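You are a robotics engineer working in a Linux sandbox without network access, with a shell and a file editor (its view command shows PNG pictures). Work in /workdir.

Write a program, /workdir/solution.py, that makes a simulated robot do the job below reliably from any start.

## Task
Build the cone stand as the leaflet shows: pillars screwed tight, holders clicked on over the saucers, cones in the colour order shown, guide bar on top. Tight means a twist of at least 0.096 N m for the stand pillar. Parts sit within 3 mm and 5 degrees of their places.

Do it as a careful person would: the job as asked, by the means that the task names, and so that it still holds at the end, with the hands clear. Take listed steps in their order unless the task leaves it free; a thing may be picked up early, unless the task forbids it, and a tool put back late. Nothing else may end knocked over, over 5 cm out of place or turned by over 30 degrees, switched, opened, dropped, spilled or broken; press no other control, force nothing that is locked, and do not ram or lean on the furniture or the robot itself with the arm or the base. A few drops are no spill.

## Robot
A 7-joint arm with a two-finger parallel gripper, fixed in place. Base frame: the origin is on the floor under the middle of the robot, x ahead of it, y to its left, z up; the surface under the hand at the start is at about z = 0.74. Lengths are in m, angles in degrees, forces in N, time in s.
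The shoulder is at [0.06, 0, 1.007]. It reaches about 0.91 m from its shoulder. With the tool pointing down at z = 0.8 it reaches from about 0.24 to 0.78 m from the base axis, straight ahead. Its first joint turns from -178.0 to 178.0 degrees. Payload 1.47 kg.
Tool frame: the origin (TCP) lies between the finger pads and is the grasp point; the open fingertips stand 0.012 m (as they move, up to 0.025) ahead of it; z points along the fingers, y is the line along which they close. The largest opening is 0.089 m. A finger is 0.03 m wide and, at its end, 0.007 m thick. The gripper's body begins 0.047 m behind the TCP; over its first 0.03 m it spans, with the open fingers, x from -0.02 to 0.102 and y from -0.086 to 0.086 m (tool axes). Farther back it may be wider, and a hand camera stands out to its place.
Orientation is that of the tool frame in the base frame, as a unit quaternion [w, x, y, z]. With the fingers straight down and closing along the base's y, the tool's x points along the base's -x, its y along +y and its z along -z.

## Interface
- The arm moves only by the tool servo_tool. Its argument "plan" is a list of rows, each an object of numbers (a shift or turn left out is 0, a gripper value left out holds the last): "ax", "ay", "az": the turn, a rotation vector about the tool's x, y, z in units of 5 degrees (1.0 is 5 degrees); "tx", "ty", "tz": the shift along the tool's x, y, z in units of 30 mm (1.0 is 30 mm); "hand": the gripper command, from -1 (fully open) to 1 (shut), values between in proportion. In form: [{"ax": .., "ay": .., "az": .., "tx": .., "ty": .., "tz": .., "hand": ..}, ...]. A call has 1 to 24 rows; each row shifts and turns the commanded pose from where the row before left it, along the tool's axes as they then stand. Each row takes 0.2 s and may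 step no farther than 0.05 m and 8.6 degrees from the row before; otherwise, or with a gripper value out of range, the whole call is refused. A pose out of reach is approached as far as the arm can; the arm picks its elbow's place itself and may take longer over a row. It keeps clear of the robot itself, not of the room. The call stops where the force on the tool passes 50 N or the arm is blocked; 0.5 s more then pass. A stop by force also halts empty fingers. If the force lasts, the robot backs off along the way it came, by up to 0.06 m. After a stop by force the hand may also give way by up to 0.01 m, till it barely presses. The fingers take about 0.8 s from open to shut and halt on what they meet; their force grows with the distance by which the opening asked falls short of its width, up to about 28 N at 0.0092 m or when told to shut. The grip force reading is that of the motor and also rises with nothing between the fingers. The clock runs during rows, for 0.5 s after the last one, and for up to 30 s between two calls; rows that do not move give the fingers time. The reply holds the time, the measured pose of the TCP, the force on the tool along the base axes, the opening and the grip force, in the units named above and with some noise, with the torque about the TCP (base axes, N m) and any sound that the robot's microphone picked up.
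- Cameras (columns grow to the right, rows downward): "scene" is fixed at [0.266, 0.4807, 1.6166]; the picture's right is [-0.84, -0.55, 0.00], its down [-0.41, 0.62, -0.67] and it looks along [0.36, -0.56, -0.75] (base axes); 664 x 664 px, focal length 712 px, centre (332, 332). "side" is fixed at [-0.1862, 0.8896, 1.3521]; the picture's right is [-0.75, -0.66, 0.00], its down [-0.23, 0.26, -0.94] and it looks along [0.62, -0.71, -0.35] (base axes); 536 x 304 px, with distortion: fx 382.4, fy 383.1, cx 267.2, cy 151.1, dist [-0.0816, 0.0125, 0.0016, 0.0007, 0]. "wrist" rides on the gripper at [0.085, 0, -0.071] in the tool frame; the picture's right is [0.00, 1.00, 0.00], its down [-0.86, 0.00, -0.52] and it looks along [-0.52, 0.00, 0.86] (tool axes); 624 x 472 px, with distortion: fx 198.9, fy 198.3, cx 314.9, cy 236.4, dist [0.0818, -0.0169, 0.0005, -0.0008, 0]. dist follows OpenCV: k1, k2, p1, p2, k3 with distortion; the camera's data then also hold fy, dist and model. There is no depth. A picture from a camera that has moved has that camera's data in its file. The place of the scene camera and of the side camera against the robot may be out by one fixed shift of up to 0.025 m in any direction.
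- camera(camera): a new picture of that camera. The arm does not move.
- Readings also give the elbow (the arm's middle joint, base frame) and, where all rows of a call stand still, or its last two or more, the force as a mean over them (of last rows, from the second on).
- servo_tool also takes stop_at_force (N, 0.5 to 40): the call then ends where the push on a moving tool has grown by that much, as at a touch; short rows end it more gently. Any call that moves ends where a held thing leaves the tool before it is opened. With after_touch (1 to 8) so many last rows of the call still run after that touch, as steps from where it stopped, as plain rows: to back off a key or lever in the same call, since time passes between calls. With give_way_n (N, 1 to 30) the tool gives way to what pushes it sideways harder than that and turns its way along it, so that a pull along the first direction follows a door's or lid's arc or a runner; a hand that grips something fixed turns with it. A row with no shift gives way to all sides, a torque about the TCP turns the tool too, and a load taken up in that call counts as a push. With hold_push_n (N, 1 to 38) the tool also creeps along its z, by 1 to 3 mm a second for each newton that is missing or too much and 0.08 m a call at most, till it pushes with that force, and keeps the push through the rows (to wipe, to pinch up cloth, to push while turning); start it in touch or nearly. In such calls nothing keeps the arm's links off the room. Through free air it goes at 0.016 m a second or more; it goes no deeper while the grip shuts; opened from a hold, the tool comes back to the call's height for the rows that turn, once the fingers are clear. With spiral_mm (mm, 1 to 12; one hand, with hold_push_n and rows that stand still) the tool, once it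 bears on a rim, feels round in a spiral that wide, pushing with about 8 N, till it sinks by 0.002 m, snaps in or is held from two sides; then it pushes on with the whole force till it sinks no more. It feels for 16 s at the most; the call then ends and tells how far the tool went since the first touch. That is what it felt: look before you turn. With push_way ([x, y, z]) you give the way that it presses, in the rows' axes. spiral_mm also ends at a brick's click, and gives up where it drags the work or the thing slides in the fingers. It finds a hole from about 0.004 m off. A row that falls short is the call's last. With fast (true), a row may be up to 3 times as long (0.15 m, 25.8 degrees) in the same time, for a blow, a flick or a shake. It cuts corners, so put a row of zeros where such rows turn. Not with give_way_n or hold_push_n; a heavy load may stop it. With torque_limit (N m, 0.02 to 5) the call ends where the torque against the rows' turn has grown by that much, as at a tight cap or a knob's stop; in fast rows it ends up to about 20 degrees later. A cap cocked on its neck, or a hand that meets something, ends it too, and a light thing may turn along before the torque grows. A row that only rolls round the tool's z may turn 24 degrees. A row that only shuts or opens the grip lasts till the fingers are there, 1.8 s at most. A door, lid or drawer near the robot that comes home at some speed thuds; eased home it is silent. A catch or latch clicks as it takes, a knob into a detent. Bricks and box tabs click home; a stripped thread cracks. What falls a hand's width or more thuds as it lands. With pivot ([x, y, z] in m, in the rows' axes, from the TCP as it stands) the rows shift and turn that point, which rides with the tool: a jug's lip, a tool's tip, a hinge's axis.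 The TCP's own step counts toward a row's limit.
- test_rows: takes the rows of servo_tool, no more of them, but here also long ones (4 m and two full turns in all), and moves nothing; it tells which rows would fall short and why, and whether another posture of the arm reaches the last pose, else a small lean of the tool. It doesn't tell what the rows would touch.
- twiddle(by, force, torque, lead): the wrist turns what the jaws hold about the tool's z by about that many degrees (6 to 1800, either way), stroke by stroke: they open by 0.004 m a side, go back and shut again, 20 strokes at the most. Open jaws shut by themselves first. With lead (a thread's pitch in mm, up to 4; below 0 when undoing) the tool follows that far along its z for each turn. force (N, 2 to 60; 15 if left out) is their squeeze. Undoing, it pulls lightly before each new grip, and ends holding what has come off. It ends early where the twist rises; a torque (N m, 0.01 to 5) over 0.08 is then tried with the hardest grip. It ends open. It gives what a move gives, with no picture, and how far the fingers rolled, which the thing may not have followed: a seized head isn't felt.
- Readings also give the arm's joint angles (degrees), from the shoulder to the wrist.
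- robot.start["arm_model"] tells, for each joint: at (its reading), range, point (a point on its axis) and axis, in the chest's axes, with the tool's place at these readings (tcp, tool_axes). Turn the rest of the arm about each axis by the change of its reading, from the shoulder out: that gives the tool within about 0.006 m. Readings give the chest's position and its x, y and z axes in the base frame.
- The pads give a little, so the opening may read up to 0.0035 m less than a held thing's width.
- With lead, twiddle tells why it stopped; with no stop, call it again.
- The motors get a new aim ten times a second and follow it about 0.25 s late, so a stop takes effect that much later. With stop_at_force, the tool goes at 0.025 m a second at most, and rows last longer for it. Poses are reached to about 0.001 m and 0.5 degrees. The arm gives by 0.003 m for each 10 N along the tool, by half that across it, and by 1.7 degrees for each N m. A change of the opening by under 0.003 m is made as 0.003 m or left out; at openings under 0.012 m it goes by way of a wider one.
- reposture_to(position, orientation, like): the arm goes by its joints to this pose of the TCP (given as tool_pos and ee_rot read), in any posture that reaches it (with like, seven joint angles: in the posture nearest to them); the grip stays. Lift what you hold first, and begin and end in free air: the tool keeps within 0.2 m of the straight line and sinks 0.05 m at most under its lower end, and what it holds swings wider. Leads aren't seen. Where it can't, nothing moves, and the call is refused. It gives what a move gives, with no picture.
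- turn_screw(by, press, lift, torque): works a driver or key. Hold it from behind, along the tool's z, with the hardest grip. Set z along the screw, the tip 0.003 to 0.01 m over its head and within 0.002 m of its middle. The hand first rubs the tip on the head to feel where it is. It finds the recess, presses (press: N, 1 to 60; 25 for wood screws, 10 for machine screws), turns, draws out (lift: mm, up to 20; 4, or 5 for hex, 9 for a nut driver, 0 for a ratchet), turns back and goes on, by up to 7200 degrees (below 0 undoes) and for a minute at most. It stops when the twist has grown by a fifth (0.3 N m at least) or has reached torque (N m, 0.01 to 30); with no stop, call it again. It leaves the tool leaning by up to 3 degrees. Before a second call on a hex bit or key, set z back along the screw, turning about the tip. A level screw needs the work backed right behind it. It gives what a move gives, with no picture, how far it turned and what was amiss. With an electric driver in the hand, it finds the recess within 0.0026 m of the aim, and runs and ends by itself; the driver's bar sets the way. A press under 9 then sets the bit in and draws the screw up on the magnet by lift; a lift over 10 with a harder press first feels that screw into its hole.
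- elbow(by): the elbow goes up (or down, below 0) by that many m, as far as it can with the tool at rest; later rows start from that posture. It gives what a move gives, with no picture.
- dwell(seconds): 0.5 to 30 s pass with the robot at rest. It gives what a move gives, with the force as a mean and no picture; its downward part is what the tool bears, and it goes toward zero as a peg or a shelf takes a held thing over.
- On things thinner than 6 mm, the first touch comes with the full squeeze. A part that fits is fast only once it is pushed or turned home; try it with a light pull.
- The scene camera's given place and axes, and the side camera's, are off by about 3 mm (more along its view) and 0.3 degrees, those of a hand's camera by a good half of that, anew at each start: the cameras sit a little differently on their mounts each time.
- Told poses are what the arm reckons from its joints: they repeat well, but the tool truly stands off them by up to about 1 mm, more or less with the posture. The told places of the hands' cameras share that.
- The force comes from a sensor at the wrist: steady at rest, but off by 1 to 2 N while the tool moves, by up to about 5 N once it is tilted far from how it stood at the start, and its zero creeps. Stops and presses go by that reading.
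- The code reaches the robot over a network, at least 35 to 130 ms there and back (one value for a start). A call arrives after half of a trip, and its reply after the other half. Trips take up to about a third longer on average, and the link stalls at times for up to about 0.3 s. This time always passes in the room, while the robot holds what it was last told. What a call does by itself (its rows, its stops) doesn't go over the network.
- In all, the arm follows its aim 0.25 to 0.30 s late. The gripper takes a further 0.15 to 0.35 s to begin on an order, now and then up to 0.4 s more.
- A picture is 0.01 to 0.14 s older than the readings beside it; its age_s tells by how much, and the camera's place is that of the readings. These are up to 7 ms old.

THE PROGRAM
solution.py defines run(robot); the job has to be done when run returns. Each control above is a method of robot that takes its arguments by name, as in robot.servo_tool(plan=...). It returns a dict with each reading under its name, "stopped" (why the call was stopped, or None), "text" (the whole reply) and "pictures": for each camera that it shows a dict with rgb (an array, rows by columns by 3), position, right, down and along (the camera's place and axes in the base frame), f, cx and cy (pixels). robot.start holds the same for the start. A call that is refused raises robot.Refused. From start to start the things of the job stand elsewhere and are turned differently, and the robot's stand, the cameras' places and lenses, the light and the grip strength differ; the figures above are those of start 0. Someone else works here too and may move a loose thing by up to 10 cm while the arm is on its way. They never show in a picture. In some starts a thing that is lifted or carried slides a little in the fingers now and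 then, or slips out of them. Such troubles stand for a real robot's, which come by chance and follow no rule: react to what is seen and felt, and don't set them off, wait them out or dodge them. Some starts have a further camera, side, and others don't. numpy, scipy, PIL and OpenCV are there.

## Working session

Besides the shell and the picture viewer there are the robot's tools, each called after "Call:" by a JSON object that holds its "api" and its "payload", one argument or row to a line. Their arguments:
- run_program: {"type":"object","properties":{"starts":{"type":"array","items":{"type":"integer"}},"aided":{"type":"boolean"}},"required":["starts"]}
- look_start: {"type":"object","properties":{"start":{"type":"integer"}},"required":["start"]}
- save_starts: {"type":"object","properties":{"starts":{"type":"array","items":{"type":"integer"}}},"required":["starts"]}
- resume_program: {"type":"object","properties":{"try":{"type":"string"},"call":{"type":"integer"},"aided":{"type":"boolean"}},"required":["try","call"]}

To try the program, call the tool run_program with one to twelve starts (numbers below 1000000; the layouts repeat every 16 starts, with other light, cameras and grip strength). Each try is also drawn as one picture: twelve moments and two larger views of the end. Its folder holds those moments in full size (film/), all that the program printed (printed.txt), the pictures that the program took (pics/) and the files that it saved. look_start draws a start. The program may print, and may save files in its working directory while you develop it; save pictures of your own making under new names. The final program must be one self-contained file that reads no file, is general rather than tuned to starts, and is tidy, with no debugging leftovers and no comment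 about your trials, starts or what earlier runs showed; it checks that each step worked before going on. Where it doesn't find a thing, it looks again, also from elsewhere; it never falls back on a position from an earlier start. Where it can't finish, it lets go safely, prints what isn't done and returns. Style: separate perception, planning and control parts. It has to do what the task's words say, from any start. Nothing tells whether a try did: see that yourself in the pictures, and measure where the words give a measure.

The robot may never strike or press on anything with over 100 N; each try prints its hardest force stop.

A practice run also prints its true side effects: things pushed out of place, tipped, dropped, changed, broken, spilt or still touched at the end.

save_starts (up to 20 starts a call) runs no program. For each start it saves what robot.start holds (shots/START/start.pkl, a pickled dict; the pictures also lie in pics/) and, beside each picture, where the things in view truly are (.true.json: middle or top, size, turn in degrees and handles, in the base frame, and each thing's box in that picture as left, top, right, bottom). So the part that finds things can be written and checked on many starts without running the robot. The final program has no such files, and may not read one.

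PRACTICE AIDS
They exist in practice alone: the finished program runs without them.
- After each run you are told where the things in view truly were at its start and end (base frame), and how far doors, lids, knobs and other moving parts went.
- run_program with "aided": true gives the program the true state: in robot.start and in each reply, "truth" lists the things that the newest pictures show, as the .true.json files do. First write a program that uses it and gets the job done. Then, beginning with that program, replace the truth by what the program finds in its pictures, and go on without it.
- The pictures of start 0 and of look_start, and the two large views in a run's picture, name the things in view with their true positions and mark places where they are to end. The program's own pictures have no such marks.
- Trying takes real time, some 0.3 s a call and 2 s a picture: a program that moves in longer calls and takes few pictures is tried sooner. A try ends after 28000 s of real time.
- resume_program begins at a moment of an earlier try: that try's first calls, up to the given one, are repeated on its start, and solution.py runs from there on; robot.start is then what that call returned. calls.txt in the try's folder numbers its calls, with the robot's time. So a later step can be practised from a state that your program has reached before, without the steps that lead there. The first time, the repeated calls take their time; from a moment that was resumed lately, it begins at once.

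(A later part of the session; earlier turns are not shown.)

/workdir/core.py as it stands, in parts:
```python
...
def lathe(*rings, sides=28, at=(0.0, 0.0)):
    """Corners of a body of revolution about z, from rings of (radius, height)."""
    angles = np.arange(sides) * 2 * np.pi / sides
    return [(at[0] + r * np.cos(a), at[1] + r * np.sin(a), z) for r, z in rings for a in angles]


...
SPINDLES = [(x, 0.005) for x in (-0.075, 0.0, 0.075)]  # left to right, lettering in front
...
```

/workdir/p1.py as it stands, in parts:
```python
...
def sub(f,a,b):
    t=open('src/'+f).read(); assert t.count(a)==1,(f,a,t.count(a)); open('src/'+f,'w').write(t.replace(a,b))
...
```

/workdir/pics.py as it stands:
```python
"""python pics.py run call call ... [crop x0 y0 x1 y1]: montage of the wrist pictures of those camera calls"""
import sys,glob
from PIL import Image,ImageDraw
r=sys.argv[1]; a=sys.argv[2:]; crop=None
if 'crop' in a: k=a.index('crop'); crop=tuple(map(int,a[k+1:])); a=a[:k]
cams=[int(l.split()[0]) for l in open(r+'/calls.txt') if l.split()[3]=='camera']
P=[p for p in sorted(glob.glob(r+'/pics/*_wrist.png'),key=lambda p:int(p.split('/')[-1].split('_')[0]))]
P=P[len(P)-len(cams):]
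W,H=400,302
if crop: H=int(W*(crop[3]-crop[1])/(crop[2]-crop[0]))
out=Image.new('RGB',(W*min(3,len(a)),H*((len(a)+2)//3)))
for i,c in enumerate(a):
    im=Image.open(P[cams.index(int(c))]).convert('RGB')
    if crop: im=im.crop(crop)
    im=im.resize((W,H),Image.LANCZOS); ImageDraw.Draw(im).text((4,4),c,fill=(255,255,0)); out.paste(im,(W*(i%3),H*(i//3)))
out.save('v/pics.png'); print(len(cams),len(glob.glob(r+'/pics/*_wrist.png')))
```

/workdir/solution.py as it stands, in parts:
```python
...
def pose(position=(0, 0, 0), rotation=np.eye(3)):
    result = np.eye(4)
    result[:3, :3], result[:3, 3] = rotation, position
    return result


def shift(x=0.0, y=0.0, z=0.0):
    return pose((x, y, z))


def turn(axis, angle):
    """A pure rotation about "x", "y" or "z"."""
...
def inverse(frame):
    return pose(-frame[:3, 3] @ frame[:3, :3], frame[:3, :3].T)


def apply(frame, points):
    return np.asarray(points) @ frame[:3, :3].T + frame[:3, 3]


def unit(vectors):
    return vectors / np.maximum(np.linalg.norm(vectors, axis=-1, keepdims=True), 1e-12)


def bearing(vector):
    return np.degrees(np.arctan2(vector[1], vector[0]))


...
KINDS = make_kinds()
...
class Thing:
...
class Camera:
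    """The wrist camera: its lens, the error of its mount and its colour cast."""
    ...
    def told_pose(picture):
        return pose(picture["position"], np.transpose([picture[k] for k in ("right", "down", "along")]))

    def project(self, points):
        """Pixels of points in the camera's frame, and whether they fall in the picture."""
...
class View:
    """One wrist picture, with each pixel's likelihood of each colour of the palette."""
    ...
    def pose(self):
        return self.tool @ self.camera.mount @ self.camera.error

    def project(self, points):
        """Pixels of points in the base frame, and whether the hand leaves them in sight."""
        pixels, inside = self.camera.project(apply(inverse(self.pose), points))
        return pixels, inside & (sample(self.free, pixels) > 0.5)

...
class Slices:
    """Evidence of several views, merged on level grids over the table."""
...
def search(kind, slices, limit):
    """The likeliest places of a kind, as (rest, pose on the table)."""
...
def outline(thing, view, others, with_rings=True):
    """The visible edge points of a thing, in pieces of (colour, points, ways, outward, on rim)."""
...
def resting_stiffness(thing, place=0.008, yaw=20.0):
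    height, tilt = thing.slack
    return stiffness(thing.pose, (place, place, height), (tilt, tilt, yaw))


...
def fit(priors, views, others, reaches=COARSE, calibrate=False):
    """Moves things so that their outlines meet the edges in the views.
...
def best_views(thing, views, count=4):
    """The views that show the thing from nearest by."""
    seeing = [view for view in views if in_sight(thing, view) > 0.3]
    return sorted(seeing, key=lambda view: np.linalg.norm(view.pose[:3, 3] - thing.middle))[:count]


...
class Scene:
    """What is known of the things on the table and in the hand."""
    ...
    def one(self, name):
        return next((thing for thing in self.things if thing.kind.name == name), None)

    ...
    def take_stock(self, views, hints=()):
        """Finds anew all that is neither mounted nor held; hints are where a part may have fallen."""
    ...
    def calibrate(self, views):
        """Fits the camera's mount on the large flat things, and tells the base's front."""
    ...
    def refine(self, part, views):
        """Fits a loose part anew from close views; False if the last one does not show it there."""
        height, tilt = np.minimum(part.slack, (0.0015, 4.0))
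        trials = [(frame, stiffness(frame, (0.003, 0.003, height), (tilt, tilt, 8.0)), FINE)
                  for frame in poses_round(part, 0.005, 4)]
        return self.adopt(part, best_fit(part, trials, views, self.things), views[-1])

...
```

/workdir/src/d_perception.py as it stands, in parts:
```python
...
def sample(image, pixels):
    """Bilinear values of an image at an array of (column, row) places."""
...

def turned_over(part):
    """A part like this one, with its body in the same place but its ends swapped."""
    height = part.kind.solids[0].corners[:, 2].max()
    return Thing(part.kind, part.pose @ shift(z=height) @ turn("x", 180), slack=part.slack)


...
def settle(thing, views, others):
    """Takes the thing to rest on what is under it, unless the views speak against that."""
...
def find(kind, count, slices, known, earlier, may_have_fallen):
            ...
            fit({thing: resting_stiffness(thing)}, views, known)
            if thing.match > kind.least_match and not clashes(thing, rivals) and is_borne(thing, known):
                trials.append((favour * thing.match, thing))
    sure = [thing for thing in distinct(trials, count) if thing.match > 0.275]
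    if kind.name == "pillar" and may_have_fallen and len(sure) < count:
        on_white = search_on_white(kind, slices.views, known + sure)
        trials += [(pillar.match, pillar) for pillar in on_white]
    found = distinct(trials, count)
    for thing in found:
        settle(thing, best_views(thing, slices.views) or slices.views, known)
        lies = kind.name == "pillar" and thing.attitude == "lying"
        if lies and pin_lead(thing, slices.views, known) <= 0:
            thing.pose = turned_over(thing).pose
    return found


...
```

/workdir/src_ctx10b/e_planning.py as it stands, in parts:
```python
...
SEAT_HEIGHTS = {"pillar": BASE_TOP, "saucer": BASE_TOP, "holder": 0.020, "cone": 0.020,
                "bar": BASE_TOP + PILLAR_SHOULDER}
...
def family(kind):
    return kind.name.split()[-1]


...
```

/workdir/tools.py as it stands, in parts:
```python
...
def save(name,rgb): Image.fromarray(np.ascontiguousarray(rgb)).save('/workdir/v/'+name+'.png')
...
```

```bash
cd /workdir && awk '$4=="camera"{printf "%s ",$1}' runs/065_start140/calls.txt; echo; ls *.py; python pics.py runs/065_start140 419 421 423 425 427 429 432 434 441 2>&1 | tail -1
```

```text
3 5 7 9 11 13 15 17 19 22 24 31 33 36 51 54 56 60 62 64 79 85 88 90 97 99 104 111 114 116 120 122 125 134 137 139 144 146 151 156 163 165 169 172 175 184 186 190 193 195 208 212 214 218 221 223 229 231 235 237 239 272 276 278 283 286 288 296 298 302 304 307 322 325 327 331 333 335 339 342 344 348 351 353 357 360 362 366 368 373 377 381 383 390 395 397 399 401 403 405 408 410 414 419 421 423 425 427 429 432 434 441 443 448 523 525 607 609 617 619 621 623 625 627 630 632 635 637 639 641 643 645 648 650 654 656 658 735 737 810 815 822 824 826 828 830 832 835 837 844 846 848 852 
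build.py
core.py
dev.py
dev_off.py
dev_pil.py
dev_probe.py
dv.py
e1.py
e10.py
e11.py
e12.py
e12b.py
e13.py
e14.py
e15.py
e16.py
e17.py
e18.py
e19.py
e2.py
e20.py
e21.py
e22.py
e23.py
e24.py
e25.py
e26.py
e27.py
e28.py
e29.py
e3.py
e30.py
e31.py
e32.py
e33.py
e34.py
e35.py
e36.py
e37.py
e38.py
e39.py
e4.py
e40.py
e41.py
e42.py
e43.py
e44.py
e45.py
e46.py
e47.py
e48.py
e49.py
e5.py
e50.py
e51.py
e52.py
e53.py
e54.py
e55.py
e56.py
e57.py
e58.py
e59.py
e6.py
e60.py
e61.py
e62.py
e63.py
e64.py
e65.py
e66.py
e67.py
e68.py
e69.py
e7.py
e70.py
e71.py
e8.py
e9.py
ends.py
final_v1.py
final_v2.py
final_v3.py
final_v4.py
lib0.py
p1.py
p2.py
p3.py
pics.py
pk.py
presses.py
probe_play.py
seq.py
solution.py
tools.py
153 154
```

View /workdir/v/pics.png

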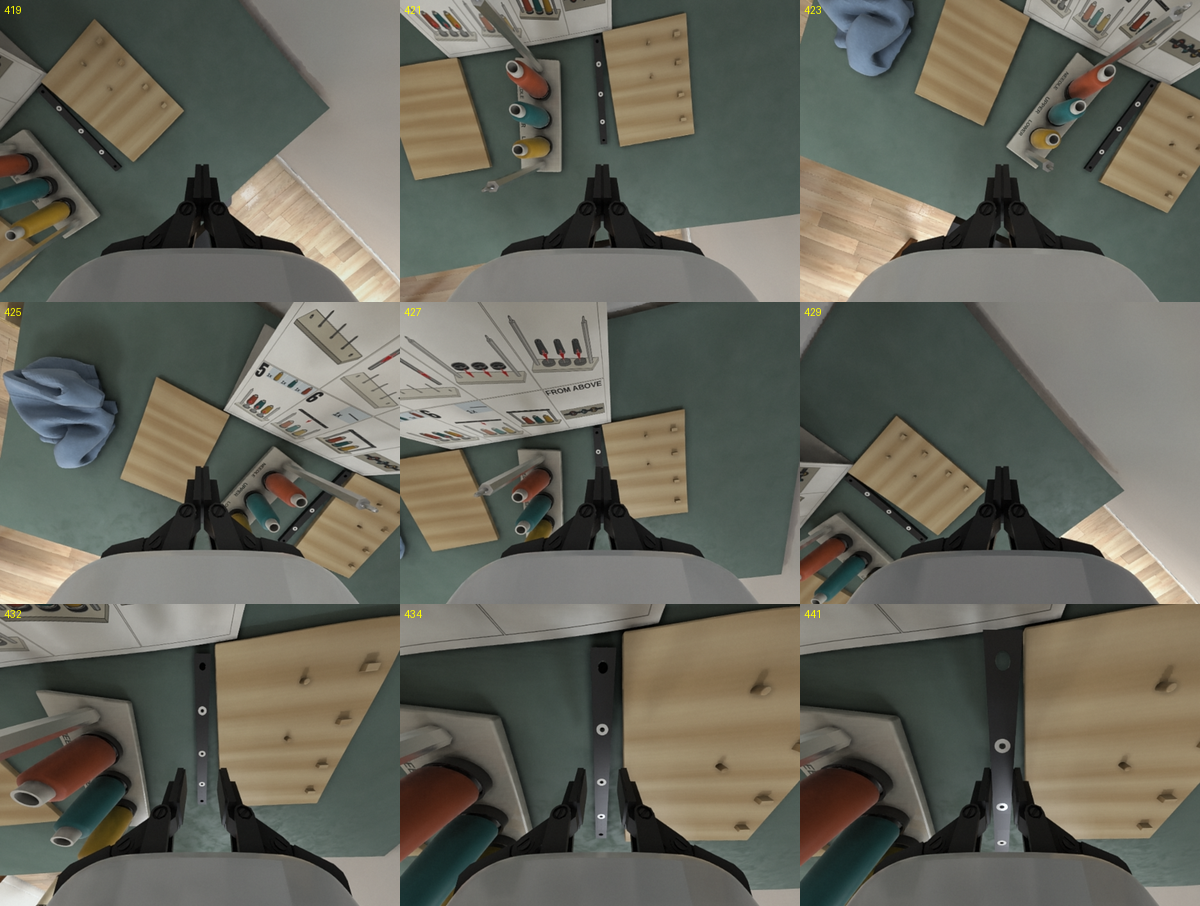

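```bash
cd /workdir && sed -n 1,250p src/d_perception.py
```

```text
# ======================================================================================
# Perception
# ======================================================================================

# Mean and spread of (greenness, log red/blue, log brightness), each less that of the table.
PALETTE = {
    "table": ((0.0, 0.0, 0.0), (0.018, 0.09, 0.35)),
    "wood": ((-0.037, 0.50, 0.25), (0.022, 0.12, 0.35)),
    "white": ((-0.085, 0.14, 0.65), (0.02, 0.08, 0.22)),
    "grey": ((-0.097, 0.02, 0.0), (0.02, 0.07, 0.25)),
    "black": ((-0.105, 0.09, -0.9), (0.03, 0.11, 0.25)),
    "cloth": ((-0.11, -0.29, 0.0), (0.025, 0.08, 0.45)),
    "teal": ((0.23, -0.62, -0.3), (0.07, 0.16, 0.4)),
    "red": ((-0.23, 1.15, -0.1), (0.06, 0.22, 0.4)),
    "yellow": ((0.29, 1.3, 0.1), (0.09, 0.22, 0.4))}
CONTRASTS = np.float32([[-1.5, 3.0, -1.5], [1.2, 0.0, -1.2], [1 / 3, 1 / 3, 1 / 3]])
FLAT = (0.0003, 0.1)  # slack of a thing that rests on a level surface
COARSE = (0.006, 0.004, 0.003, 0.002, 0.001, 0.001)  # how far edges are sought, round by round
FINE = (0.002, 0.0015, 0.001, 0.001)
HOLLOW_CONTRAST = 0.25
ON_CORNERS = 0.0183  # a wider opening holds a pillar by its corners, a narrower one by its flats
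UNSEEN_PIN = 0.22  # between the shares of a pin's outline that meet edges with and without a pin
CELL = 0.004
GRID_X, GRID_Y = np.arange(0.2, 1.0, CELL), np.arange(-0.72, 0.72, CELL)


def log_colours(rgb):
    red, green, blue = cv2.split(np.log(cv2.GaussianBlur(np.float32(rgb), (0, 0), 0.7) + 4))
    return cv2.merge([green - (red + blue) / 2, red - blue, (red + green + blue) / 3])


def sample(image, pixels):
    """Bilinear values of an image at an array of (column, row) places."""
    shape = pixels.shape[:-1]
    flat = np.float32(pixels).reshape(-1, 2)
    padded = np.zeros((-(-max(len(flat), 1) // 512) * 512, 2), np.float32)
    padded[:len(flat)] = flat
    values = cv2.remap(image, padded.reshape(-1, 512, 2), None, cv2.INTER_LINEAR,
                       borderMode=cv2.BORDER_REPLICATE)
    return values.reshape(len(padded), -1)[:len(flat)].reshape(shape + image.shape[2:])


class Camera:
    """The wrist camera: its lens, the error of its mount and its colour cast."""

    def __init__(self, picture, tool):
        self.size = picture["rgb"].shape[1::-1]
        self.focal = np.array([picture["f"], picture.get("fy", picture["f"])])
        self.centre = np.array([picture["cx"], picture["cy"]]) - 0.5  # of pixel middles
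        self.distortion = np.array(picture.get("dist", np.zeros(5)), float)
        self.mount = inverse(tool) @ self.told_pose(picture)
        self.error = np.eye(4)
        self.table_colour = None
        matrix = np.array([[self.focal[0], 0, self.centre[0]], [0, self.focal[1], self.centre[1]],
                           [0, 0, 1]])
        pixels = np.float64(np.dstack(np.meshgrid(*map(np.arange, self.size))))
        flat = cv2.undistortPoints(pixels.reshape(-1, 1, 2), matrix, self.distortion)
        self.rays = unit(np.dstack([flat.reshape(pixels.shape), np.ones(pixels.shape[:2])]))
        self.masks = {}

    @staticmethod
    def told_pose(picture):
        return pose(picture["position"], np.transpose([picture[k] for k in ("right", "down", "along")]))

    def project(self, points):
        """Pixels of points in the camera's frame, and whether they fall in the picture."""
        depth = np.maximum(points[..., 2], 1e-4)
        x, y = np.clip(points[..., 0] / depth, -9, 9), np.clip(points[..., 1] / depth, -9, 9)
        k1, k2, p1, p2, k3 = self.distortion
        r2 = x * x + y * y
        radial = 1 + r2 * (k1 + r2 * (k2 + r2 * k3))
        pixels = np.stack([x * radial + 2 * p1 * x * y + p2 * (r2 + 2 * x * x),
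                           y * radial + 2 * p2 * x * y + p1 * (r2 + 2 * y * y)], axis=-1)
        pixels = pixels * self.focal + self.centre
        inside = np.all((pixels > 3) & (pixels < np.array(self.size) - 4), axis=-1)
        return pixels, inside & (r2 < 3.5) & (points[..., 2] > 0.02)

    def free_of_hand(self, opening):
        """1 where the hand does not block the picture."""
        key = round(opening / 0.002)
        if key not in self.masks:
            spheres = hand_spheres(key * 0.002)[:-len(CAMERA_BODY)]
            centres = apply(inverse(self.mount @ self.error), spheres[:, :3])
            ranges = np.linalg.norm(centres, axis=1)
            limits = np.sqrt(1 - np.minimum((spheres[:, 3] + 0.003) / ranges, 1) ** 2)
            free = np.all(self.rays[1::4, 1::4] @ unit(centres).T < limits, axis=-1)
            self.masks[key] = cv2.resize(np.float32(free), self.size)
        return self.masks[key]

    def balance(self, colours, free):
        """The table's colour in this picture; the table is the widest greenish area."""
        pixels = cv2.blur(colours, (5, 5))[::4, ::4][free[::4, ::4] > 0.5]
        if self.table_colour is None:
            counts, *edges = np.histogram2d(*pixels[:, :2].T, (60, 60), ((-0.1, 0.3), (-0.6, 0.6)))
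            counts = ndimage.gaussian_filter(counts, 1.5)
            rivals = np.argwhere((counts == ndimage.maximum_filter(counts, 7))
                                 & (counts > 0.25 * counts.max()))
            peak = max(rivals, key=lambda cell: cell[0] - 0.3 * cell[1])
            self.table_colour = np.array([edges[0][peak[0]], edges[1][peak[1]], 0.0])
            chroma_follows = True
        else:
            chroma_follows = False
        table = pixels[np.all(np.abs(pixels - self.table_colour)[:, :2] < (0.025, 0.1), axis=1)]
        if len(table) > 300:
            first = 0 if chroma_follows else 2
            self.table_colour[first:] = np.median(table, axis=0)[first:]
        return np.float32(self.table_colour)


class View:
    """One wrist picture, with each pixel's likelihood of each colour of the palette."""

    def __init__(self, camera, picture, tcp, opening):
        self.camera, self.rgb, self.opening = camera, picture["rgb"], opening
        self.tool = pose(tcp, camera.told_pose(picture)[:3, :3] @ camera.mount[:3, :3].T)
        self.free = camera.free_of_hand(opening)
        colours = log_colours(self.rgb)
        colours -= camera.balance(colours, self.free)
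        self.contrast = cv2.transform(cv2.GaussianBlur(np.float32(self.rgb), (0, 0), 0.6), CONTRASTS)
        smooth = cv2.GaussianBlur(colours, (0, 0), 0.8)
        odds = {}
        for name, (mean, spread) in PALETTE.items():
            misfit = cv2.transform(np.square((smooth - np.float32(mean)) / np.float32(spread)),
                                   np.ones((1, 3), np.float32))
            odds[name] = 1 / np.square(np.square(1 + misfit / 6))
        total = sum(odds.values()) + np.float32(0.002)
        self.likely = {name: value / total for name, value in odds.items()}
        self.likely["plain"] = 1 - sum(self.likely[name] for name in CONE_COLOURS + ("cloth", "black"))
        self.likely["pale"] = self.likely["white"] + self.likely["grey"]

    @property
    def pose(self):
        return self.tool @ self.camera.mount @ self.camera.error

    def project(self, points):
        """Pixels of points in the base frame, and whether the hand leaves them in sight."""
        pixels, inside = self.camera.project(apply(inverse(self.pose), points))
        return pixels, inside & (sample(self.free, pixels) > 0.5)

    def covered_by(self, things):
        """1 on the pixels that the things cover, and just round them."""
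        mask = np.zeros_like(self.free)
        for thing in things:
            margin = 9 if thing.kind.loose and thing.seat is None else 3
            for solid in thing.kind.solids:
                points = np.vstack([solid.corners, solid.edge_points])
                pixels, inside = self.camera.project(apply(inverse(self.pose) @ thing.pose, points))
                if inside.any():
                    hull = cv2.convexHull(np.int32(pixels[inside].round()))
                    cv2.fillConvexPoly(mask, hull, 1.0)
                    cv2.polylines(mask, [hull], True, 1.0, margin)
        return mask

    def leave_out(self, thing):
        self.free = self.free * (1 - self.covered_by([thing]))

    def evidence(self, cue):
        """Per pixel: above 0 if it shows the cue, below 0 if it shows bare ground instead."""
        if cue == "upright edges":
            return self.between_upright_edges
        ground = sum(self.likely[name] for name in ("table", "wood") if name != cue)
        return self.likely[cue] - 1.5 * ground

    def between_upright_edges(self):
        """Evidence for a shiny post, which has no colour of its own: edges on both sides."""
        rays, project = self.camera.rays, self.camera.project
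        pixels = project(rays)[0]
        way = np.float32(unit(project(rays + 0.01 * self.pose[2, :3])[0] - pixels))
        side = way[..., ::-1] * np.float32((1, -1))
        streaks = sum(sample(self.contrast, pixels + k * way) for k in range(-6, 7, 2)) / 7
        across, along = (
            np.linalg.norm(sample(image, pixels + step) - sample(image, pixels - step), axis=-1)
            for image, step in ((streaks, side), (cv2.blur(self.contrast, (3, 3)), way)))
        edges = np.clip((across - 1.5 * along) / (streaks[..., 2] + 8) / 0.05 - 0.4, 0, 1)
        left, right = (np.max([sample(edges, pixels + sign * k * side) for k in range(0, 15, 2)], axis=0)
                       for sign in (-1, 1))
        return 1.5 * np.minimum(left, right) * (self.likely["plain"] - self.likely["white"]) - 0.3


class Slices:
    """Evidence of several views, merged on level grids over the table."""

    def __init__(self, views):
        self.views, self.maps = views, {}
        self.cells = np.dstack(np.meshgrid(GRID_X, GRID_Y, [0.0], indexing="ij"))

    def at(self, cue, height):
        if (cue, height) not in self.maps:
            lookups = [view.project(self.cells + UP * (TABLE + height)) for view in self.views]
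            total = sum(sample(view.evidence(cue), pixels) * seen
                        for view, (pixels, seen) in zip(self.views, lookups))
            count = sum(np.float32(seen) for _, seen in lookups)
            self.maps[cue, height] = total / np.maximum(count, min(2, len(self.views)))
        return self.maps[cue, height]

    def inset(self):
        """How far each cell lies within the table's edge; 0 where the hand cannot get."""
        bare = ndimage.binary_opening(self.at("table", 0.0) > 0.3, iterations=3)
        top = np.zeros(bare.shape, np.uint8)
        if bare.any():
            cv2.fillConvexPoly(top, cv2.convexHull(np.argwhere(bare)[:, ::-1].astype(np.int32)), 1)
        reached = np.linalg.norm((self.cells - SHOULDER)[..., :2], axis=-1) < 0.85
        return ndimage.distance_transform_edt(np.pad(top, 1))[1:-1, 1:-1] * CELL * reached


@functools.lru_cache(maxsize=None)
def template(name, rest_index, yaw, height):
    """A kind's cross-section as a filter: its mean inside, less half the mean of a band round it."""
    kind = KINDS[name]
    frame = turn("z", yaw) @ kind.rests[rest_index].frame
    reach = int((np.abs(apply(frame, kind.solids[0].corners)[:, :2]).max() + 0.016) / CELL)
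    steps = np.arange(-reach, reach + 1) * CELL
    cells = np.dstack(np.meshgrid(steps, steps, [height], indexing="ij"))
    inside = np.uint8(kind.solids[0].gap(apply(inverse(frame), cells)) < 0.0015)
    band = cv2.dilate(inside, cv2.getStructuringElement(cv2.MORPH_ELLIPSE, (7, 7))) - inside
    return np.float32(inside / max(inside.sum(), 1) - 0.5 * band / max(band.sum(), 1))


def search(kind, slices, limit):
    """The likeliest places of a kind, as (rest, pose on the table)."""
    found = []
    for index, rest in enumerate(kind.rests):
        scores = np.array([
            np.mean([cv2.filter2D(np.maximum(slices.at(rest.cue or kind.colour, height), -0.5), -1,
                                  template(kind.name, index, yaw, height),
                                  borderType=cv2.BORDER_CONSTANT) for height in rest.slices], axis=0)
            for yaw in rest.yaws])
        best = scores.max(axis=0)
        peaks = np.argwhere((best == ndimage.maximum_filter(best, 9)) & (best > 0.2))
        for i, j in sorted(peaks, key=lambda cell: -best[tuple(cell)])[:limit]:
            place = shift(GRID_X[i], GRID_Y[j], TABLE) @ turn("z", rest.yaws[scores[:, i, j].argmax()])
            found.append((rest, place))
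    return found


def room_under(points, things):
    """For each set of points, the least gap to the table and to the things."""
    gaps = [thing.gap(points) for thing in things
            if np.linalg.norm(points - thing.middle, axis=-1).min() < thing.kind.radius + 0.02]
    return np.min(gaps + [points[..., 2] - TABLE], axis=0).min(axis=-1)


def tumble(kind, place, evidence, known):
    """The resting pose near a place in which a part's body best fills the evidence, at any tilt."""
    body, random = kind.solids[0], np.random.default_rng(0)
    some = random.permutation(len(body.edge_points))[:40]
    rim, outward = body.edge_points[some] - kind.middle, unit(sum(body.edge_faces))[some]
    probes = np.vstack([rim - 0.003 * outward, rim + 0.006 * outward])
    weights, sizes = np.repeat([1.0, -0.6], len(rim)), np.ptp(body.corners, axis=0)
```

```bash
cd /workdir && cat e71.py; cat e70.py | head -40; ls runs/065_start140/pics | head -8; cat runs/065_start140/pics/$(ls runs/065_start140/pics | grep wrist.json | sort -n | tail -1)
```

```text
import pickle,numpy as np,sys
R=pickle.load(open('e70.pkl','rb')); names=list(R[0][1])
for name in names:
    A=np.vstack([res[name] for _,res in R if len(res[name])]); x=np.abs(A[:,1]); t=np.abs(A[:,4]-A[:,5])
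    print('%-6s x med %.2f p75 %.2f p90 %.2f | tilt med %.2f p75 %.2f p90 %.2f'%(name,*np.percentile(x,[50,75,90]),*np.percentile(t,[50,75,90])))
for r,res in R:
    a,b=res[sys.argv[1]],res[sys.argv[2]]
    if len(a)>=4:
        print(r[5:],int(a[0,0]),'true',' '.join('%d'%v for v in a[:,5]))
        for q in (a,b): print('     ',' '.join('%.1f/%.1f'%(x,t) for x,t in q[:,[1,4]]))
from dv import *
import re,sys,os,pickle
from multiprocessing import Pool
def sequences(r):
    L=open(r+'/log.txt').read().split('\n'); seqs=[]; cur=None; last=None
    for l in L:
        m=re.search(r' v(\d+) held .*pillar',l)
        if "'stop_at_force': 1.5" in l: cur=[last]; seqs.append(cur)
        elif m:
            last=int(m[1])
            if cur is not None: cur.append(last)
        elif 'TROUBLE' in l or 'twiddle' in l or 'track base' in l or 'PICK' in l: cur=None
    return [(r,s) for s in seqs if len(s)>1]
def view(r,n):
    d=pickle.load(open(f'{r}/v{n:03d}.pkl','rb'))
    cam=Camera(d['pic'],d['tool']); cam.error,cam.mount,cam.table_colour=d['error'],d['mount'],d['table']
    sc=Scene(); sc.things=[]
    for name,P,slack,seat,held in d['things']:
        t=Thing(KINDS[name],P,slack=slack,seat=seat); sc.things.append(t)
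        if held: sc.held=t
    sc.in_tool=sc.as_grasped=d['in_tool']
    return d,View(cam,d['pic'],d['tcp'],d['opening']),sc
def multi(angles,reach,places=0.0003,sw=2.0):
    def f(frame,pads,spin):
        prior=pillar_prior(frame,pads,spin,[places]*3,(0.5,sw,2.0)); pivot=shift(z=apply(inverse(frame),pads[:3,3])[2])
        return [(frame@pivot@turn('y',a)@inverse(pivot)@spin,prior,reach) for a in angles]
    return f
V={'m5t':multi((0,-2,2,-4,4),FINE,0.00015,sw=4.0),'m5u':multi((0,-2,2,-4,4),FINE,0.00007,sw=4.0),'m5v':multi((0,-2,2,-4,4),FINE,0.00003,sw=4.0),'m3u':multi((0,-2.5,2.5),FINE,0.00007,sw=4.0),'m5u2':multi((0,-2,2,-4,4),FINE,0.00007,sw=2.0),'m5uc':multi((0,-2,2,-4,4),COARSE,0.00007,sw=4.0),'m7u':multi((0,-1.5,1.5,-3,3,-5,5),FINE[1:],0.00007,sw=3.0)}
def job(a):
    r,s=a; res={}
    for name,tr in V.items():
        cur=None; rows=[]
        for n in s[1:]:
            d,v,sc=view(r,n)
            if cur is None: cur=sc.in_tool; g=cur
            T=min([x for x in d['truth'] if 'stand pillar' in x['name']],key=lambda x:np.linalg.norm(x['centre']-d['tcp']),default=None)
            sc.in_tool=cur; sc.as_grasped=shift(z=-.02)@g; sc.track_held(v,tr); cur=sc.in_tool
            if T: rows.append((n,*(d['tool'][:3,:3].T@(sc.held.middle-T['centre'])*1000),sc.held.tilt,T['tilt'],sc.held.support))
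        res[name]=np.array(rows)
    return r,res
000_scene.json
000_scene.png
000_side.json
000_side.png
000_wrist.json
000_wrist.png
004_wrist.json
004_wrist.png
{"position": [0.6407, 0.0635, 1.0897], "right": [-0.2127, -0.9772, 0.0042], "down": [-0.8357, 0.1841, 0.5175], "along": [-0.5064, 0.1066, -0.8557], "f": 198.9, "cx": 314.9, "cy": 236.4, "fy": 198.3, "dist": [0.0818, -0.0169, 0.0005, -0.0008, 0], "model": "radial", "age_s": 0.024}
```

```bash
cd /workdir && cat dv.py | head -30; grep -n '"bar"' -B2 -A14 src/e_planning.py | sed -n 1,90p
cat > rp.py <<'EOF'
"""replay of an unaided try's wrist pictures"""
import glob,json,numpy as np
from PIL import Image
def load(S,r):
    cams=[int(l.split()[0]) for l in open(r+'/calls.txt') if l.split()[3]=='camera']
    P=sorted(glob.glob(r+'/pics/*_wrist.png'),key=lambda p:int(p.split('/')[-1].split('_')[0]))
    def pic(p):
        d=json.load(open(p[:-3]+'json')); d['rgb']=np.array(Image.open(p).convert('RGB')); return d
    p0=pic(P[0]); P=P[len(P)-len(cams):]
    told=S.Camera.told_pose(p0)
    mount=S.pose((0.085,0,-0.071),np.transpose([(0,1,0),S.unit(np.array([-0.857,0,-0.515])),S.unit(np.array([-0.515,0,0.857]))]))
    tool0=told@S.inverse(mount)
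    # the start's tool points straight down
    R=np.array([[-1.,0,0],[0,1,0],[0,0,-1]]); tool0=S.pose(told[:3,3]-R@np.array([0.085,0,-0.071]),R)
    cam=S.Camera(p0,tool0)
    def view(c,opening):
        d=pic(P[cams.index(c)]); tool=S.Camera.told_pose(d)@S.inverse(cam.mount)
        return S.View(cam,d,tool[:3,3],opening)
    return cams,cam,view
EOF
cat > e72.py <<'EOF'
import solution as S, numpy as np, rp, pickle
np.set_printoptions(precision=4,suppress=True)
cams,cam,view=rp.load(S,'runs/065_start140')
print(cam.mount)
sc=S.Scene(); V=[view(c,0.089) for c in cams[:9]]
sc.take_stock(V[:6]); sc.calibrate(V); sc.take_stock(V)
for t in sc.things: print(t.kind.name,t.middle,round(t.match,2))
sc.things=[t for t in sc.things if not t.kind.loose or t.kind.name=='bar']
base=sc.one('base')
for name,at in [('pillar',a) for a in S.STUDS]+[(n,a) for n in ('saucer','holder') for a in S.SPINDLES]+[(c+' cone',a) for c,a in zip(S.CONE_COLOURS,S.SPINDLES)]:
    seat=S.shift(*at,S.SEAT_HEIGHTS[S.family(S.KINDS[name])]); sc.things.append(S.Thing(S.KINDS[name],base.pose@seat,seat=seat))
pickle.dump((sc.things,cam.error,cam.table_colour),open('e72.pkl','wb'))
V=[view(c,0.0) for c in (419,421,423,425,427,429)]
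sc.take_stock(V,[S.Thing(S.KINDS['bar'],base.pose@S.shift(0,0.005,S.SEAT_HEIGHTS['bar']))])
b=sc.one('bar'); print('bar',b.middle,b.tilt,b.match,b.support,b.slack,S.bearing(b.pose[:3,0]))
W=[view(c,0.036) for c in (432,434)]
print(W[0].tool[:3,3],W[1].tool[:3,3])
for k in (1,2):
    print(sc.refine(b,W[:k]),b.middle,b.match)
for dx in (-.075,-.053,-.03,0,.03,.053,.075):
    for name,vs in (('survey',S.best_views(b,V)),('close',W)):
        c=S.Thing(b.kind,b.pose@S.shift(dx),slack=b.slack); S.fit({c:S.resting_stiffness(c)},vs,[t for t in sc.things if t is not b])
        print(dx,name,c.middle,round(c.match,3),round(c.support,3))
EOF
time python e72.py
```

```text
import subprocess; subprocess.run(['python','/workdir/build.py'])
from tools import *
import core as S, time
from core import *
def wrap(angle): return (angle + 180.0) % 360.0 - 180.0
def toolpose(o): return pose(o['tool_pos'],qmat(o['ee_rot']))
def dviews(s,ns):
    o=load(s); cam=Camera(o['pictures']['wrist'],toolpose(o))
    return [oview(cam,ds(s,n)) for n in ns]
def oview(cam,o,w=None): return View(cam,o['pictures']['wrist'],o['tool_pos'],o.get('width',w or .089))
def dtruth(s):
    T={}
    for n in range(9):
        for t in ds(s,n)['truth']: T[(t['name'],round(t['centre'][0]/.02),round(t['centre'][1]/.02))]=t
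    return list(T.values())
CC=dict(table=(0,120,0),wood=(200,140,60),white=(255,255,255),grey=(150,150,190),black=(0,0,0),cloth=(0,80,255),teal=(0,220,220),red=(255,0,0),yellow=(255,255,0))
def classes(v):
    im=sum(v.likely[k][...,None]*np.array(c) for k,c in CC.items())+(1-sum(v.likely[k] for k in CC))[...,None]*np.array([255,0,255])
    return np.uint8(np.clip(im*(0.5+0.5*v.free[...,None]),0,255))
def draw(v,things,k=1,others=None):
    im=cv2.resize(v.rgb,None,fx=k,fy=k,interpolation=cv2.INTER_CUBIC)
    for t in things:
        for col,pts,ways,out,rim in outline(t,v,others if others is not None else things):
            for p,r in zip(v.project(apply(t.pose,pts))[0],rim):
                cv2.circle(im,(int((p[0]+.5)*k),int((p[1]+.5)*k)),0 if k<3 else 1,(255,0,255) if r else (0,255,255),-1)
    return im
def crop(v,t,things,size=300,margin=1.25):
    uv,ok=v.camera.project(apply(inverse(v.pose),apply(t.pose,t.kind.corners)))
    c=(uv.min(0)+uv.max(0))/2; h=min(400,max(np.ptp(uv,axis=0).max()*margin,20)); k=size/h
    M=np.array([[k,0,size/2-k*c[0]],[0,k,size/2-k*c[1]]]); im=cv2.warpAffine(v.rgb,M,(size,size),flags=cv2.INTER_CUBIC)
13-EASY_SPOT = np.array([0.5, 0.0, TABLE])  # the middle of what the hand reaches well
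14-SEAT_HEIGHTS = {"pillar": BASE_TOP, "saucer": BASE_TOP, "holder": 0.020, "cone": 0.020,
15:                "bar": BASE_TOP + PILLAR_SHOULDER}
16-ENTRY_HEIGHTS = {"pillar": STUD_TOP, "saucer": SPINDLE_TOP, "holder": SPINDLE_TOP, "cone": 0.070,
17:                 "bar": BASE_TOP + PILLAR_LENGTH}
18-
19-
20-def family(kind):
21-    return kind.name.split()[-1]
22-
23-
24-@dataclass(eq=False)
25-class Grip:
26-    """A way to hold a part: its pose in the tool, and its width between the pads."""
27-    in_tool: np.ndarray
28-    width: float
29-    cost: float
30-    mounts: bool = False  # fit for putting the part on the base
31-    stands: bool = False  # fit for standing the part on its foot
--
113-def spins_of(thing):
114-    """The turns about its own axis that leave a part as it is, for the fingers."""
115:    if thing.kind.name == "bar":
116-        return 0, 180
117-    return range(0, 360, 60 if thing.kind.name == "pillar" and thing.attitude == "upright" else 15)
118-
119-
120-def squared_up(thing):
121-    """The thing's pose; for a round one, spun so that its y axis is level."""
122-    if not thing.kind.round:
123-        return thing.pose
124-    lean, tilt = (thing.pose[:3, 2], thing.tilt) if thing.tilt > 1 else (thing.middle - SHOULDER, 0)
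125-    return pose(thing.pose[:3, 3]) @ turn("z", bearing(lean)) @ turn("y", tilt)
126-
127-
128-def spun_like(part, frame):
129-    """The part's pose, spun about its own axis to come nearest to the given frame."""
--
302-        """Poses on the seat; a saucer may also be let go at a slant, and falls flat by itself."""
303-        seated = self.scene.one("base").pose @ seat
304:        spins = (0, 180) if part.kind.name == "bar" else range(0, 360, 15)
305-        ways = list(itertools.product(spins, both_ways(0, 7, 14) if part.kind.name == "saucer" else [0]))
306-        goals = [seated @ shift(z=0.0005 * abs(slant)) @ turn("z", spin) @ turn("y", slant)
307-                 for spin, slant in ways]
308-        return goals, np.array([abs(slant) / 4 for _, slant in ways])
309-
310-    def room_round(self, spots, part):
311-        """How far it is from each spot on the table to anything but bare table and that part."""
312-        bare = ndimage.binary_closing(self.scene.bare_table, iterations=2)
313-        cells = (spots[:, 1::-1] - (GRID_Y[0], GRID_X[0])) / CELL
314-        room = sample(np.float32(ndimage.distance_transform_edt(np.pad(bare, 1)) * CELL), cells + 1)
315-        columns = spots[:, None] * (1, 1, 0) + np.outer(TABLE + np.array([0.004, 0.015, 0.05]), UP)
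316-        return np.min([room] + [thing.gap(columns).min(axis=1) for thing in self.scene.things
317-                                if thing is not part], axis=0)
318-
--
386-        mount = (0.0, lambda grip: grip.mounts, None)
387-        stand = (idle + 1.5, lambda grip: grip.stands, self.standing_goals)
388:        if part.kind.name == "bar":
389-            return [mount, (3.5, any_grip, self.flat_goals)]
390-        if part.kind.name == "saucer":
391-            return [mount, stand, (idle + 2.0, any_grip, self.tipped_goals),
392-                    (7.0, any_grip, self.flat_goals)]
393-        return [mount, stand] + [(3.7, any_grip, self.lying_goals)] * (part.attitude != "upright")
394-
395-    def goals_after_failure(self, move):
396-        """Where a held part is to go now. After two failures it is put down, to be taken anew."""
397-        part = move.part
398-        if move.failures < 2:
399-            return move.resting_goals and move.resting_goals(part)
400-        if move.failures > 2:
401-            return self.any_goals(part)
402-        if part.kind.name == "pillar" and move.grip.stands:
[[-0.0023 -0.856  -0.517   0.085 ]
 [ 1.     -0.0027  0.0001  0.    ]
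 [-0.0015 -0.517   0.856  -0.071 ]
 [ 0.      0.      0.      1.    ]]
leaflet [0.862  0.0609 0.8714] 0.47
pillar board [ 0.615  -0.2305  0.749 ] 0.46
cone board [0.6153 0.3501 0.7446] 0.55
base [0.5792 0.0818 0.7739] 0.58
bar [ 0.6157 -0.3057  0.7609] 0.41
saucer [0.6276 0.2923 0.755 ] 0.65
saucer [0.7108 0.3008 0.7551] 0.64
saucer [0.488  0.2971 0.755 ] 0.51
holder [ 0.541  -0.2536  0.7635] 0.36
holder [ 0.7031 -0.1784  0.7636] 0.32
holder [ 0.6265 -0.15    0.7634] 0.31
red cone [0.7266 0.3824 0.7993] 0.5
teal cone [0.5204 0.4003 0.7992] 0.47
yellow cone [0.6155 0.3787 0.7993] 0.46
pillar [ 0.6354 -0.2354  0.8392] 0.4
pillar [ 0.7154 -0.2351  0.8391] 0.37
bar [ 0.6905 -0.1028  0.7439] 0.10199234641862341 0.35348141526142246 0.3204782610563897 (0.005, 2.0) 173.87598347334068
[ 0.6502 -0.0975  0.8768] [ 0.6543 -0.0984  0.8072]
True [ 0.6937 -0.1026  0.7442] 0.13471546836475787
True [ 0.6936 -0.1024  0.7442] 0.10491680725906338
-0.075 survey [ 0.7648 -0.1108  0.7439] 0.282 0.288
-0.075 close [ 0.7676 -0.1147  0.744 ] 0.06 0.11
-0.053 survey [ 0.7527 -0.1095  0.7438] 0.249 0.28
-0.053 close [ 0.7522 -0.1122  0.7458] 0.058 0.084
-0.03 survey [ 0.7223 -0.1062  0.7438] 0.278 0.296
-0.03 close [ 0.725  -0.1076  0.7473] 0.043 0.054
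0 survey [ 0.6905 -0.1028  0.7439] 0.357 0.323
0 close [ 0.691  -0.1033  0.7464] 0.053 0.072
0.03 survey [ 0.6642 -0.1     0.7439] 0.305 0.318
0.03 close [ 0.6687 -0.1004  0.7469] 0.041 0.068
0.053 survey [ 0.6395 -0.0973  0.7438] 0.272 0.331
0.053 close [ 0.6369 -0.0967  0.7553] 0.052 0.075
0.075 survey [ 0.6237 -0.0956  0.7438] 0.3 0.34
0.075 close [ 0.6188 -0.0945  0.7461] 0.092 0.155
real	0m37.935s
user	0m36.912s
sys	0m0.701s
```

```bash
cd /workdir && cat > e73.py <<'EOF'
import solution as S, numpy as np, rp, pickle, cv2
from PIL import Image
np.set_printoptions(precision=4,suppress=True)
cams,cam,view=rp.load(S,'runs/065_start140')
things,cam.error,cam.table_colour=pickle.load(open('e72.pkl','rb'))
for t in things: t.kind=S.KINDS[t.kind.name]
others=[t for t in things if t.kind.name!='bar']
V=[view(c,0.0) for c in (419,421,423,425,427,429)]; W=[view(c,0.036) for c in (432,434)]
sl=S.Slices(V)
for rest,place in S.search(S.KINDS['bar'],sl,3): print(place[:3,3],S.bearing(place[:3,0]))
def draw(v,t,k=2):
    im=cv2.resize(v.rgb,None,fx=k,fy=k,interpolation=cv2.INTER_CUBIC)
    for col,pts,ways,out,rim in S.outline(t,v,others):
        for p,r in zip(v.project(S.apply(t.pose,pts))[0],rim):
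            cv2.circle(im,(int((p[0]+.5)*k),int((p[1]+.5)*k)),1,(255,0,255) if r else (0,255,255),-1)
    return im
best=None
for x in np.arange(0.59,0.70,0.006):
    P=S.shift(x,-0.0956-(x-0.6237)*0.1073,0.74)@S.turn('z',173.9)
    c=S.Thing(S.KINDS['bar'],P,slack=S.FLAT); S.fit({c:S.resting_stiffness(c)},S.best_views(c,V),others)
    d=S.Thing(S.KINDS['bar'],P,slack=S.FLAT); S.fit({d:S.resting_stiffness(d)},W,others)
    print(round(x,3),c.middle,round(c.match,3),round(c.support,3),'|',d.middle,round(d.match,3),round(d.support,3))
    if best is None or c.support>best.support: best=c
Image.fromarray(np.hstack([draw(v,best)[:760,400:850] for v in (V[1],*W)])).save('v/a.png')
EOF
time python e73.py
```

```text
[ 0.624 -0.096  0.74 ] 174.0
[ 0.692 -0.104  0.74 ] 174.0
0.59 [ 0.5896 -0.0921  0.744 ] 0.213 0.31 | [ 0.5946 -0.0919  0.744 ] 0.081 0.088
0.596 [ 0.5982 -0.093   0.744 ] 0.216 0.319 | [ 0.5981 -0.0923  0.744 ] 0.077 0.088
0.602 [ 0.6038 -0.0935  0.744 ] 0.249 0.321 | [ 0.6102 -0.0935  0.744 ] 0.087 0.108
0.608 [ 0.6193 -0.0951  0.744 ] 0.33 0.349 | [ 0.6105 -0.0935  0.744 ] 0.087 0.11
0.614 [ 0.6204 -0.0953  0.744 ] 0.342 0.34 | [ 0.619  -0.0944  0.7441] 0.117 0.216
0.62 [ 0.6244 -0.0957  0.744 ] 0.289 0.337 | [ 0.627  -0.0953  0.744 ] 0.115 0.114
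0.626 [ 0.6255 -0.0958  0.744 ] 0.282 0.342 | [ 0.6275 -0.0955  0.744 ] 0.09 0.098
0.632 [ 0.6259 -0.0958  0.744 ] 0.278 0.34 | [ 0.6279 -0.0958  0.744 ] 0.051 0.065
0.638 [ 0.6349 -0.0968  0.744 ] 0.298 0.328 | [ 0.6354 -0.0962  0.744 ] 0.067 0.082
0.644 [ 0.6435 -0.0978  0.744 ] 0.3 0.325 | [ 0.642 -0.097  0.744] 0.047 0.063
0.65 [ 0.6517 -0.0986  0.744 ] 0.304 0.322 | [ 0.6492 -0.0982  0.744 ] 0.032 0.043
0.656 [ 0.6556 -0.099   0.744 ] 0.313 0.323 | [ 0.6572 -0.0991  0.744 ] 0.033 0.046
0.662 [ 0.6608 -0.0996  0.744 ] 0.307 0.319 | [ 0.6687 -0.0998  0.744 ] 0.048 0.08
0.668 [ 0.6694 -0.1005  0.744 ] 0.285 0.313 | [ 0.6751 -0.1009  0.744 ] 0.05 0.063
0.674 [ 0.6782 -0.1015  0.744 ] 0.28 0.314 | [ 0.6858 -0.1019  0.744 ] 0.054 0.067
0.68 [ 0.6785 -0.1015  0.744 ] 0.285 0.315 | [ 0.6888 -0.1029  0.744 ] 0.05 0.071
0.686 [ 0.6899 -0.1027  0.744 ] 0.336 0.321 | [ 0.6896 -0.1029  0.744 ] 0.053 0.079
0.692 [ 0.6903 -0.1028  0.744 ] 0.35 0.322 | [ 0.69  -0.103  0.744] 0.048 0.072
0.698 [ 0.6905 -0.1028  0.7441] 0.339 0.316 | [ 0.6902 -0.1033  0.744 ] 0.047 0.067
real	0m5.596s
user	0m5.519s
sys	0m0.151s
```

View /workdir/v/a.png

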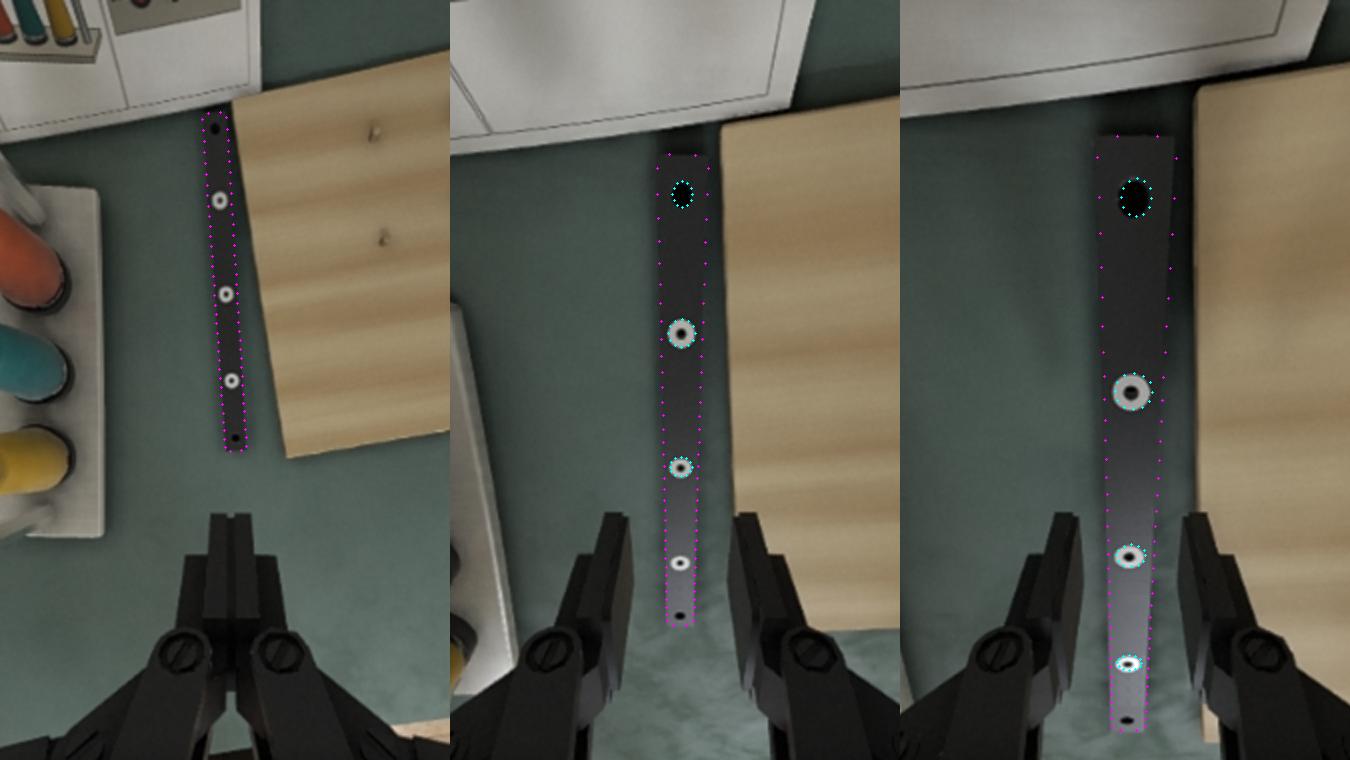

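```bash
cd /workdir && cat p1.py | head -20; grep -n "def lathe" -A12 src/a_geometry.py; grep -n "class Ring" -A14 src/a_geometry.py; grep -n "def ds" -A6 tools.py; ls data* -d 2>/dev/null; ls runs | wc -l; ls -d runs/*/ | while read d; do [ -f $d/log.txt ] && echo -n "$d "; done | wc -w; df -h /workdir | tail -1; nproc
```

```text
import re
def sub(f,a,b):
    t=open('src/'+f).read(); assert t.count(a)==1,(f,a,t.count(a)); open('src/'+f,'w').write(t.replace(a,b))
def between(f,a,b,new):
    t=open('src/'+f).read(); i=t.index(a); j=t.index(b,i) if b else len(t); open('src/'+f,'w').write(t[:i]+new+t[j:])
134:def lathe(*rings, sides=28, at=(0.0, 0.0)):
135-    """Corners of a body of revolution about z, from rings of (radius, height)."""
136-    angles = np.arange(sides) * 2 * np.pi / sides
137-    return [(at[0] + r * np.cos(a), at[1] + r * np.sin(a), z) for r, z in rings for a in angles]
138-
139-
140-def lattice(step, reach):
141-    """Level offsets that lie a step apart, from the middle outwards."""
142-    places = np.array(list(itertools.product(range(-5, 6), repeat=2))) @ lathe((step, 0), sides=6)[:2]
143-    return sorted(places[np.linalg.norm(places, axis=1) < reach], key=np.linalg.norm)
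121:class Ring:
122-    """A circular edge on a part's upper face, such as the mouth of a hole."""
123-
124-    def __init__(self, radius, height, x=0.0):
125-        self.outward = np.array(lathe((1, 0), sides=12 if radius < 0.01 else 28))
126-        self.points = (x, 0, height) + radius * self.outward
127-        self.ways = np.cross(UP, self.outward)
128-
129-
130-def block(length, width, bottom, top):
131-    return list(itertools.product((-length / 2, length / 2), (-width / 2, width / 2), (bottom, top)))
132-
133-
134-def lathe(*rings, sides=28, at=(0.0, 0.0)):
135-    """Corners of a body of revolution about z, from rings of (radius, height)."""
43:def ds(s,n,run=None):
44-    f=sorted(glob.glob(f'/workdir/runs/{"01[6-7]" if run is None else "%03d"%run}_start{s}/p{n:02d}.pkl'))[0]
45-    return pickle.load(open(f,'rb'))
205
130
/dev/vda        252G   18G   64G  22% /
2
```

```bash
cd /workdir && cp -r src src_ctx11a && cat > p4.py <<'EOF'
from p1 import *
sub('d_perception.py','''def turned_over(part):
''','''def lined_up(bar, views):
    """The bar's pose, slid along itself if its white eyelets are seen there: its outline hardly tells."""
    slides = np.arange(-0.12, 0.1201, 0.002)
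    middles = np.array([[(slide + x, 0, 0) for x, _ in SPINDLES] for slide in slides])
    spots = [lathe((radius, 0.008), sides=8, at=(x, 0))
             for radius, x in ((0.0045, 0), (0.003, -0.012), (0.003, 0.012))]  # on it, and to its sides
    total = count = 0.0
    for view in views:
        pixels, seen = view.project(apply(bar.pose, middles[:, :, None, None] + spots))
        shades = np.log(sample(view.contrast[..., 2], pixels) + 4).mean(axis=-1)
        seen = seen.all(axis=(2, 3))
        total = total + seen * np.clip((shades[..., 0] - shades[..., 1:].max(axis=-1)) / 0.4, 0, 1)
        count = count + seen
    eyelets = np.sum(total / np.maximum(count, 1), axis=1)
    better = eyelets.max() > max(eyelets[np.abs(slides) < 0.003].max(), 1.0) + 0.4
    return bar.pose @ shift(better * slides[eyelets.argmax()])


def turned_over(part):
''')
sub('d_perception.py','''    for thing in found:
        settle(thing, best_views(thing, slices.views) or slices.views, known)
''','''    for thing in found:
        if kind.name == "bar":
            thing.pose = lined_up(thing, best_views(thing, slices.views) or slices.views)
        settle(thing, best_views(thing, slices.views) or slices.views, known)
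''')
EOF
python p4.py && python build.py >/dev/null && cat build.py && cat > e74.py <<'EOF'
from dv import *
import rp,pickle,glob,re
np.set_printoptions(precision=4,suppress=True)
cams,cam,view=rp.load(S,'runs/065_start140')
_,cam.error,cam.table_colour=pickle.load(open('e72.pkl','rb'))
V=[view(c,0.0) for c in (419,421,423,425,427,429)]; W=[view(c,0.036) for c in (432,434)]
P=S.shift(0.6193,-0.0951,0.74)@S.turn('z',173.9)
for dx in (-.1,-.075,-.05,-.02,-.006,-.003,0,.003,.006,.02,.05,.075,.1):
    b=S.Thing(S.KINDS['bar'],P@S.shift(dx))
    print(dx,[round(1000*S.apply(S.inverse(P),S.lined_up(b,vs)[:3,3])[0],1) for vs in (S.best_views(b,V),W,W[:1])])
EOF
python e74.py
```

```text
import glob,sys
parts=[open(f).read().rstrip('\n') for f in sorted(glob.glob('/workdir/src/*.py'))]
txt='\n\n\n'.join(parts)+'\n'
open('/workdir/core.py','w').write(txt)
if len(sys.argv)>1:
    if sys.argv[1]=='final': open('/workdir/solution.py','w').write(txt)
    else:
        import os; res=sys.argv[2] if len(sys.argv)>2 else None
        open('/workdir/solution.py','w').write(txt+'\n\nRESUME = %r\nDROP = %s\nSEED = %s\n'%(res and '/workdir/'+res,os.environ.get('DROP','{}'),os.environ.get('SEED','0'))+''.join(open('/workdir/'+f).read() for f in sys.argv[1].split(',')))
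-0.1 [np.float64(-2.0), np.float64(2.0), np.float64(0.0)]
-0.075 [np.float64(-3.0), np.float64(1.0), np.float64(1.0)]
-0.05 [np.float64(-2.0), np.float64(2.0), np.float64(0.0)]
-0.02 [np.float64(-2.0), np.float64(2.0), np.float64(0.0)]
-0.006 [np.float64(-2.0), np.float64(2.0), np.float64(0.0)]
-0.003 [np.float64(-3.0), np.float64(1.0), np.float64(-3.0)]
0 [np.float64(0.0), np.float64(0.0), np.float64(0.0)]
0.003 [np.float64(3.0), np.float64(3.0), np.float64(3.0)]
0.006 [np.float64(-2.0), np.float64(2.0), np.float64(6.0)]
0.02 [np.float64(-2.0), np.float64(2.0), np.float64(0.0)]
0.05 [np.float64(-2.0), np.float64(2.0), np.float64(0.0)]
0.075 [np.float64(-3.0), np.float64(1.0), np.float64(1.0)]
0.1 [np.float64(-2.0), np.float64(2.0), np.float64(0.0)]
```

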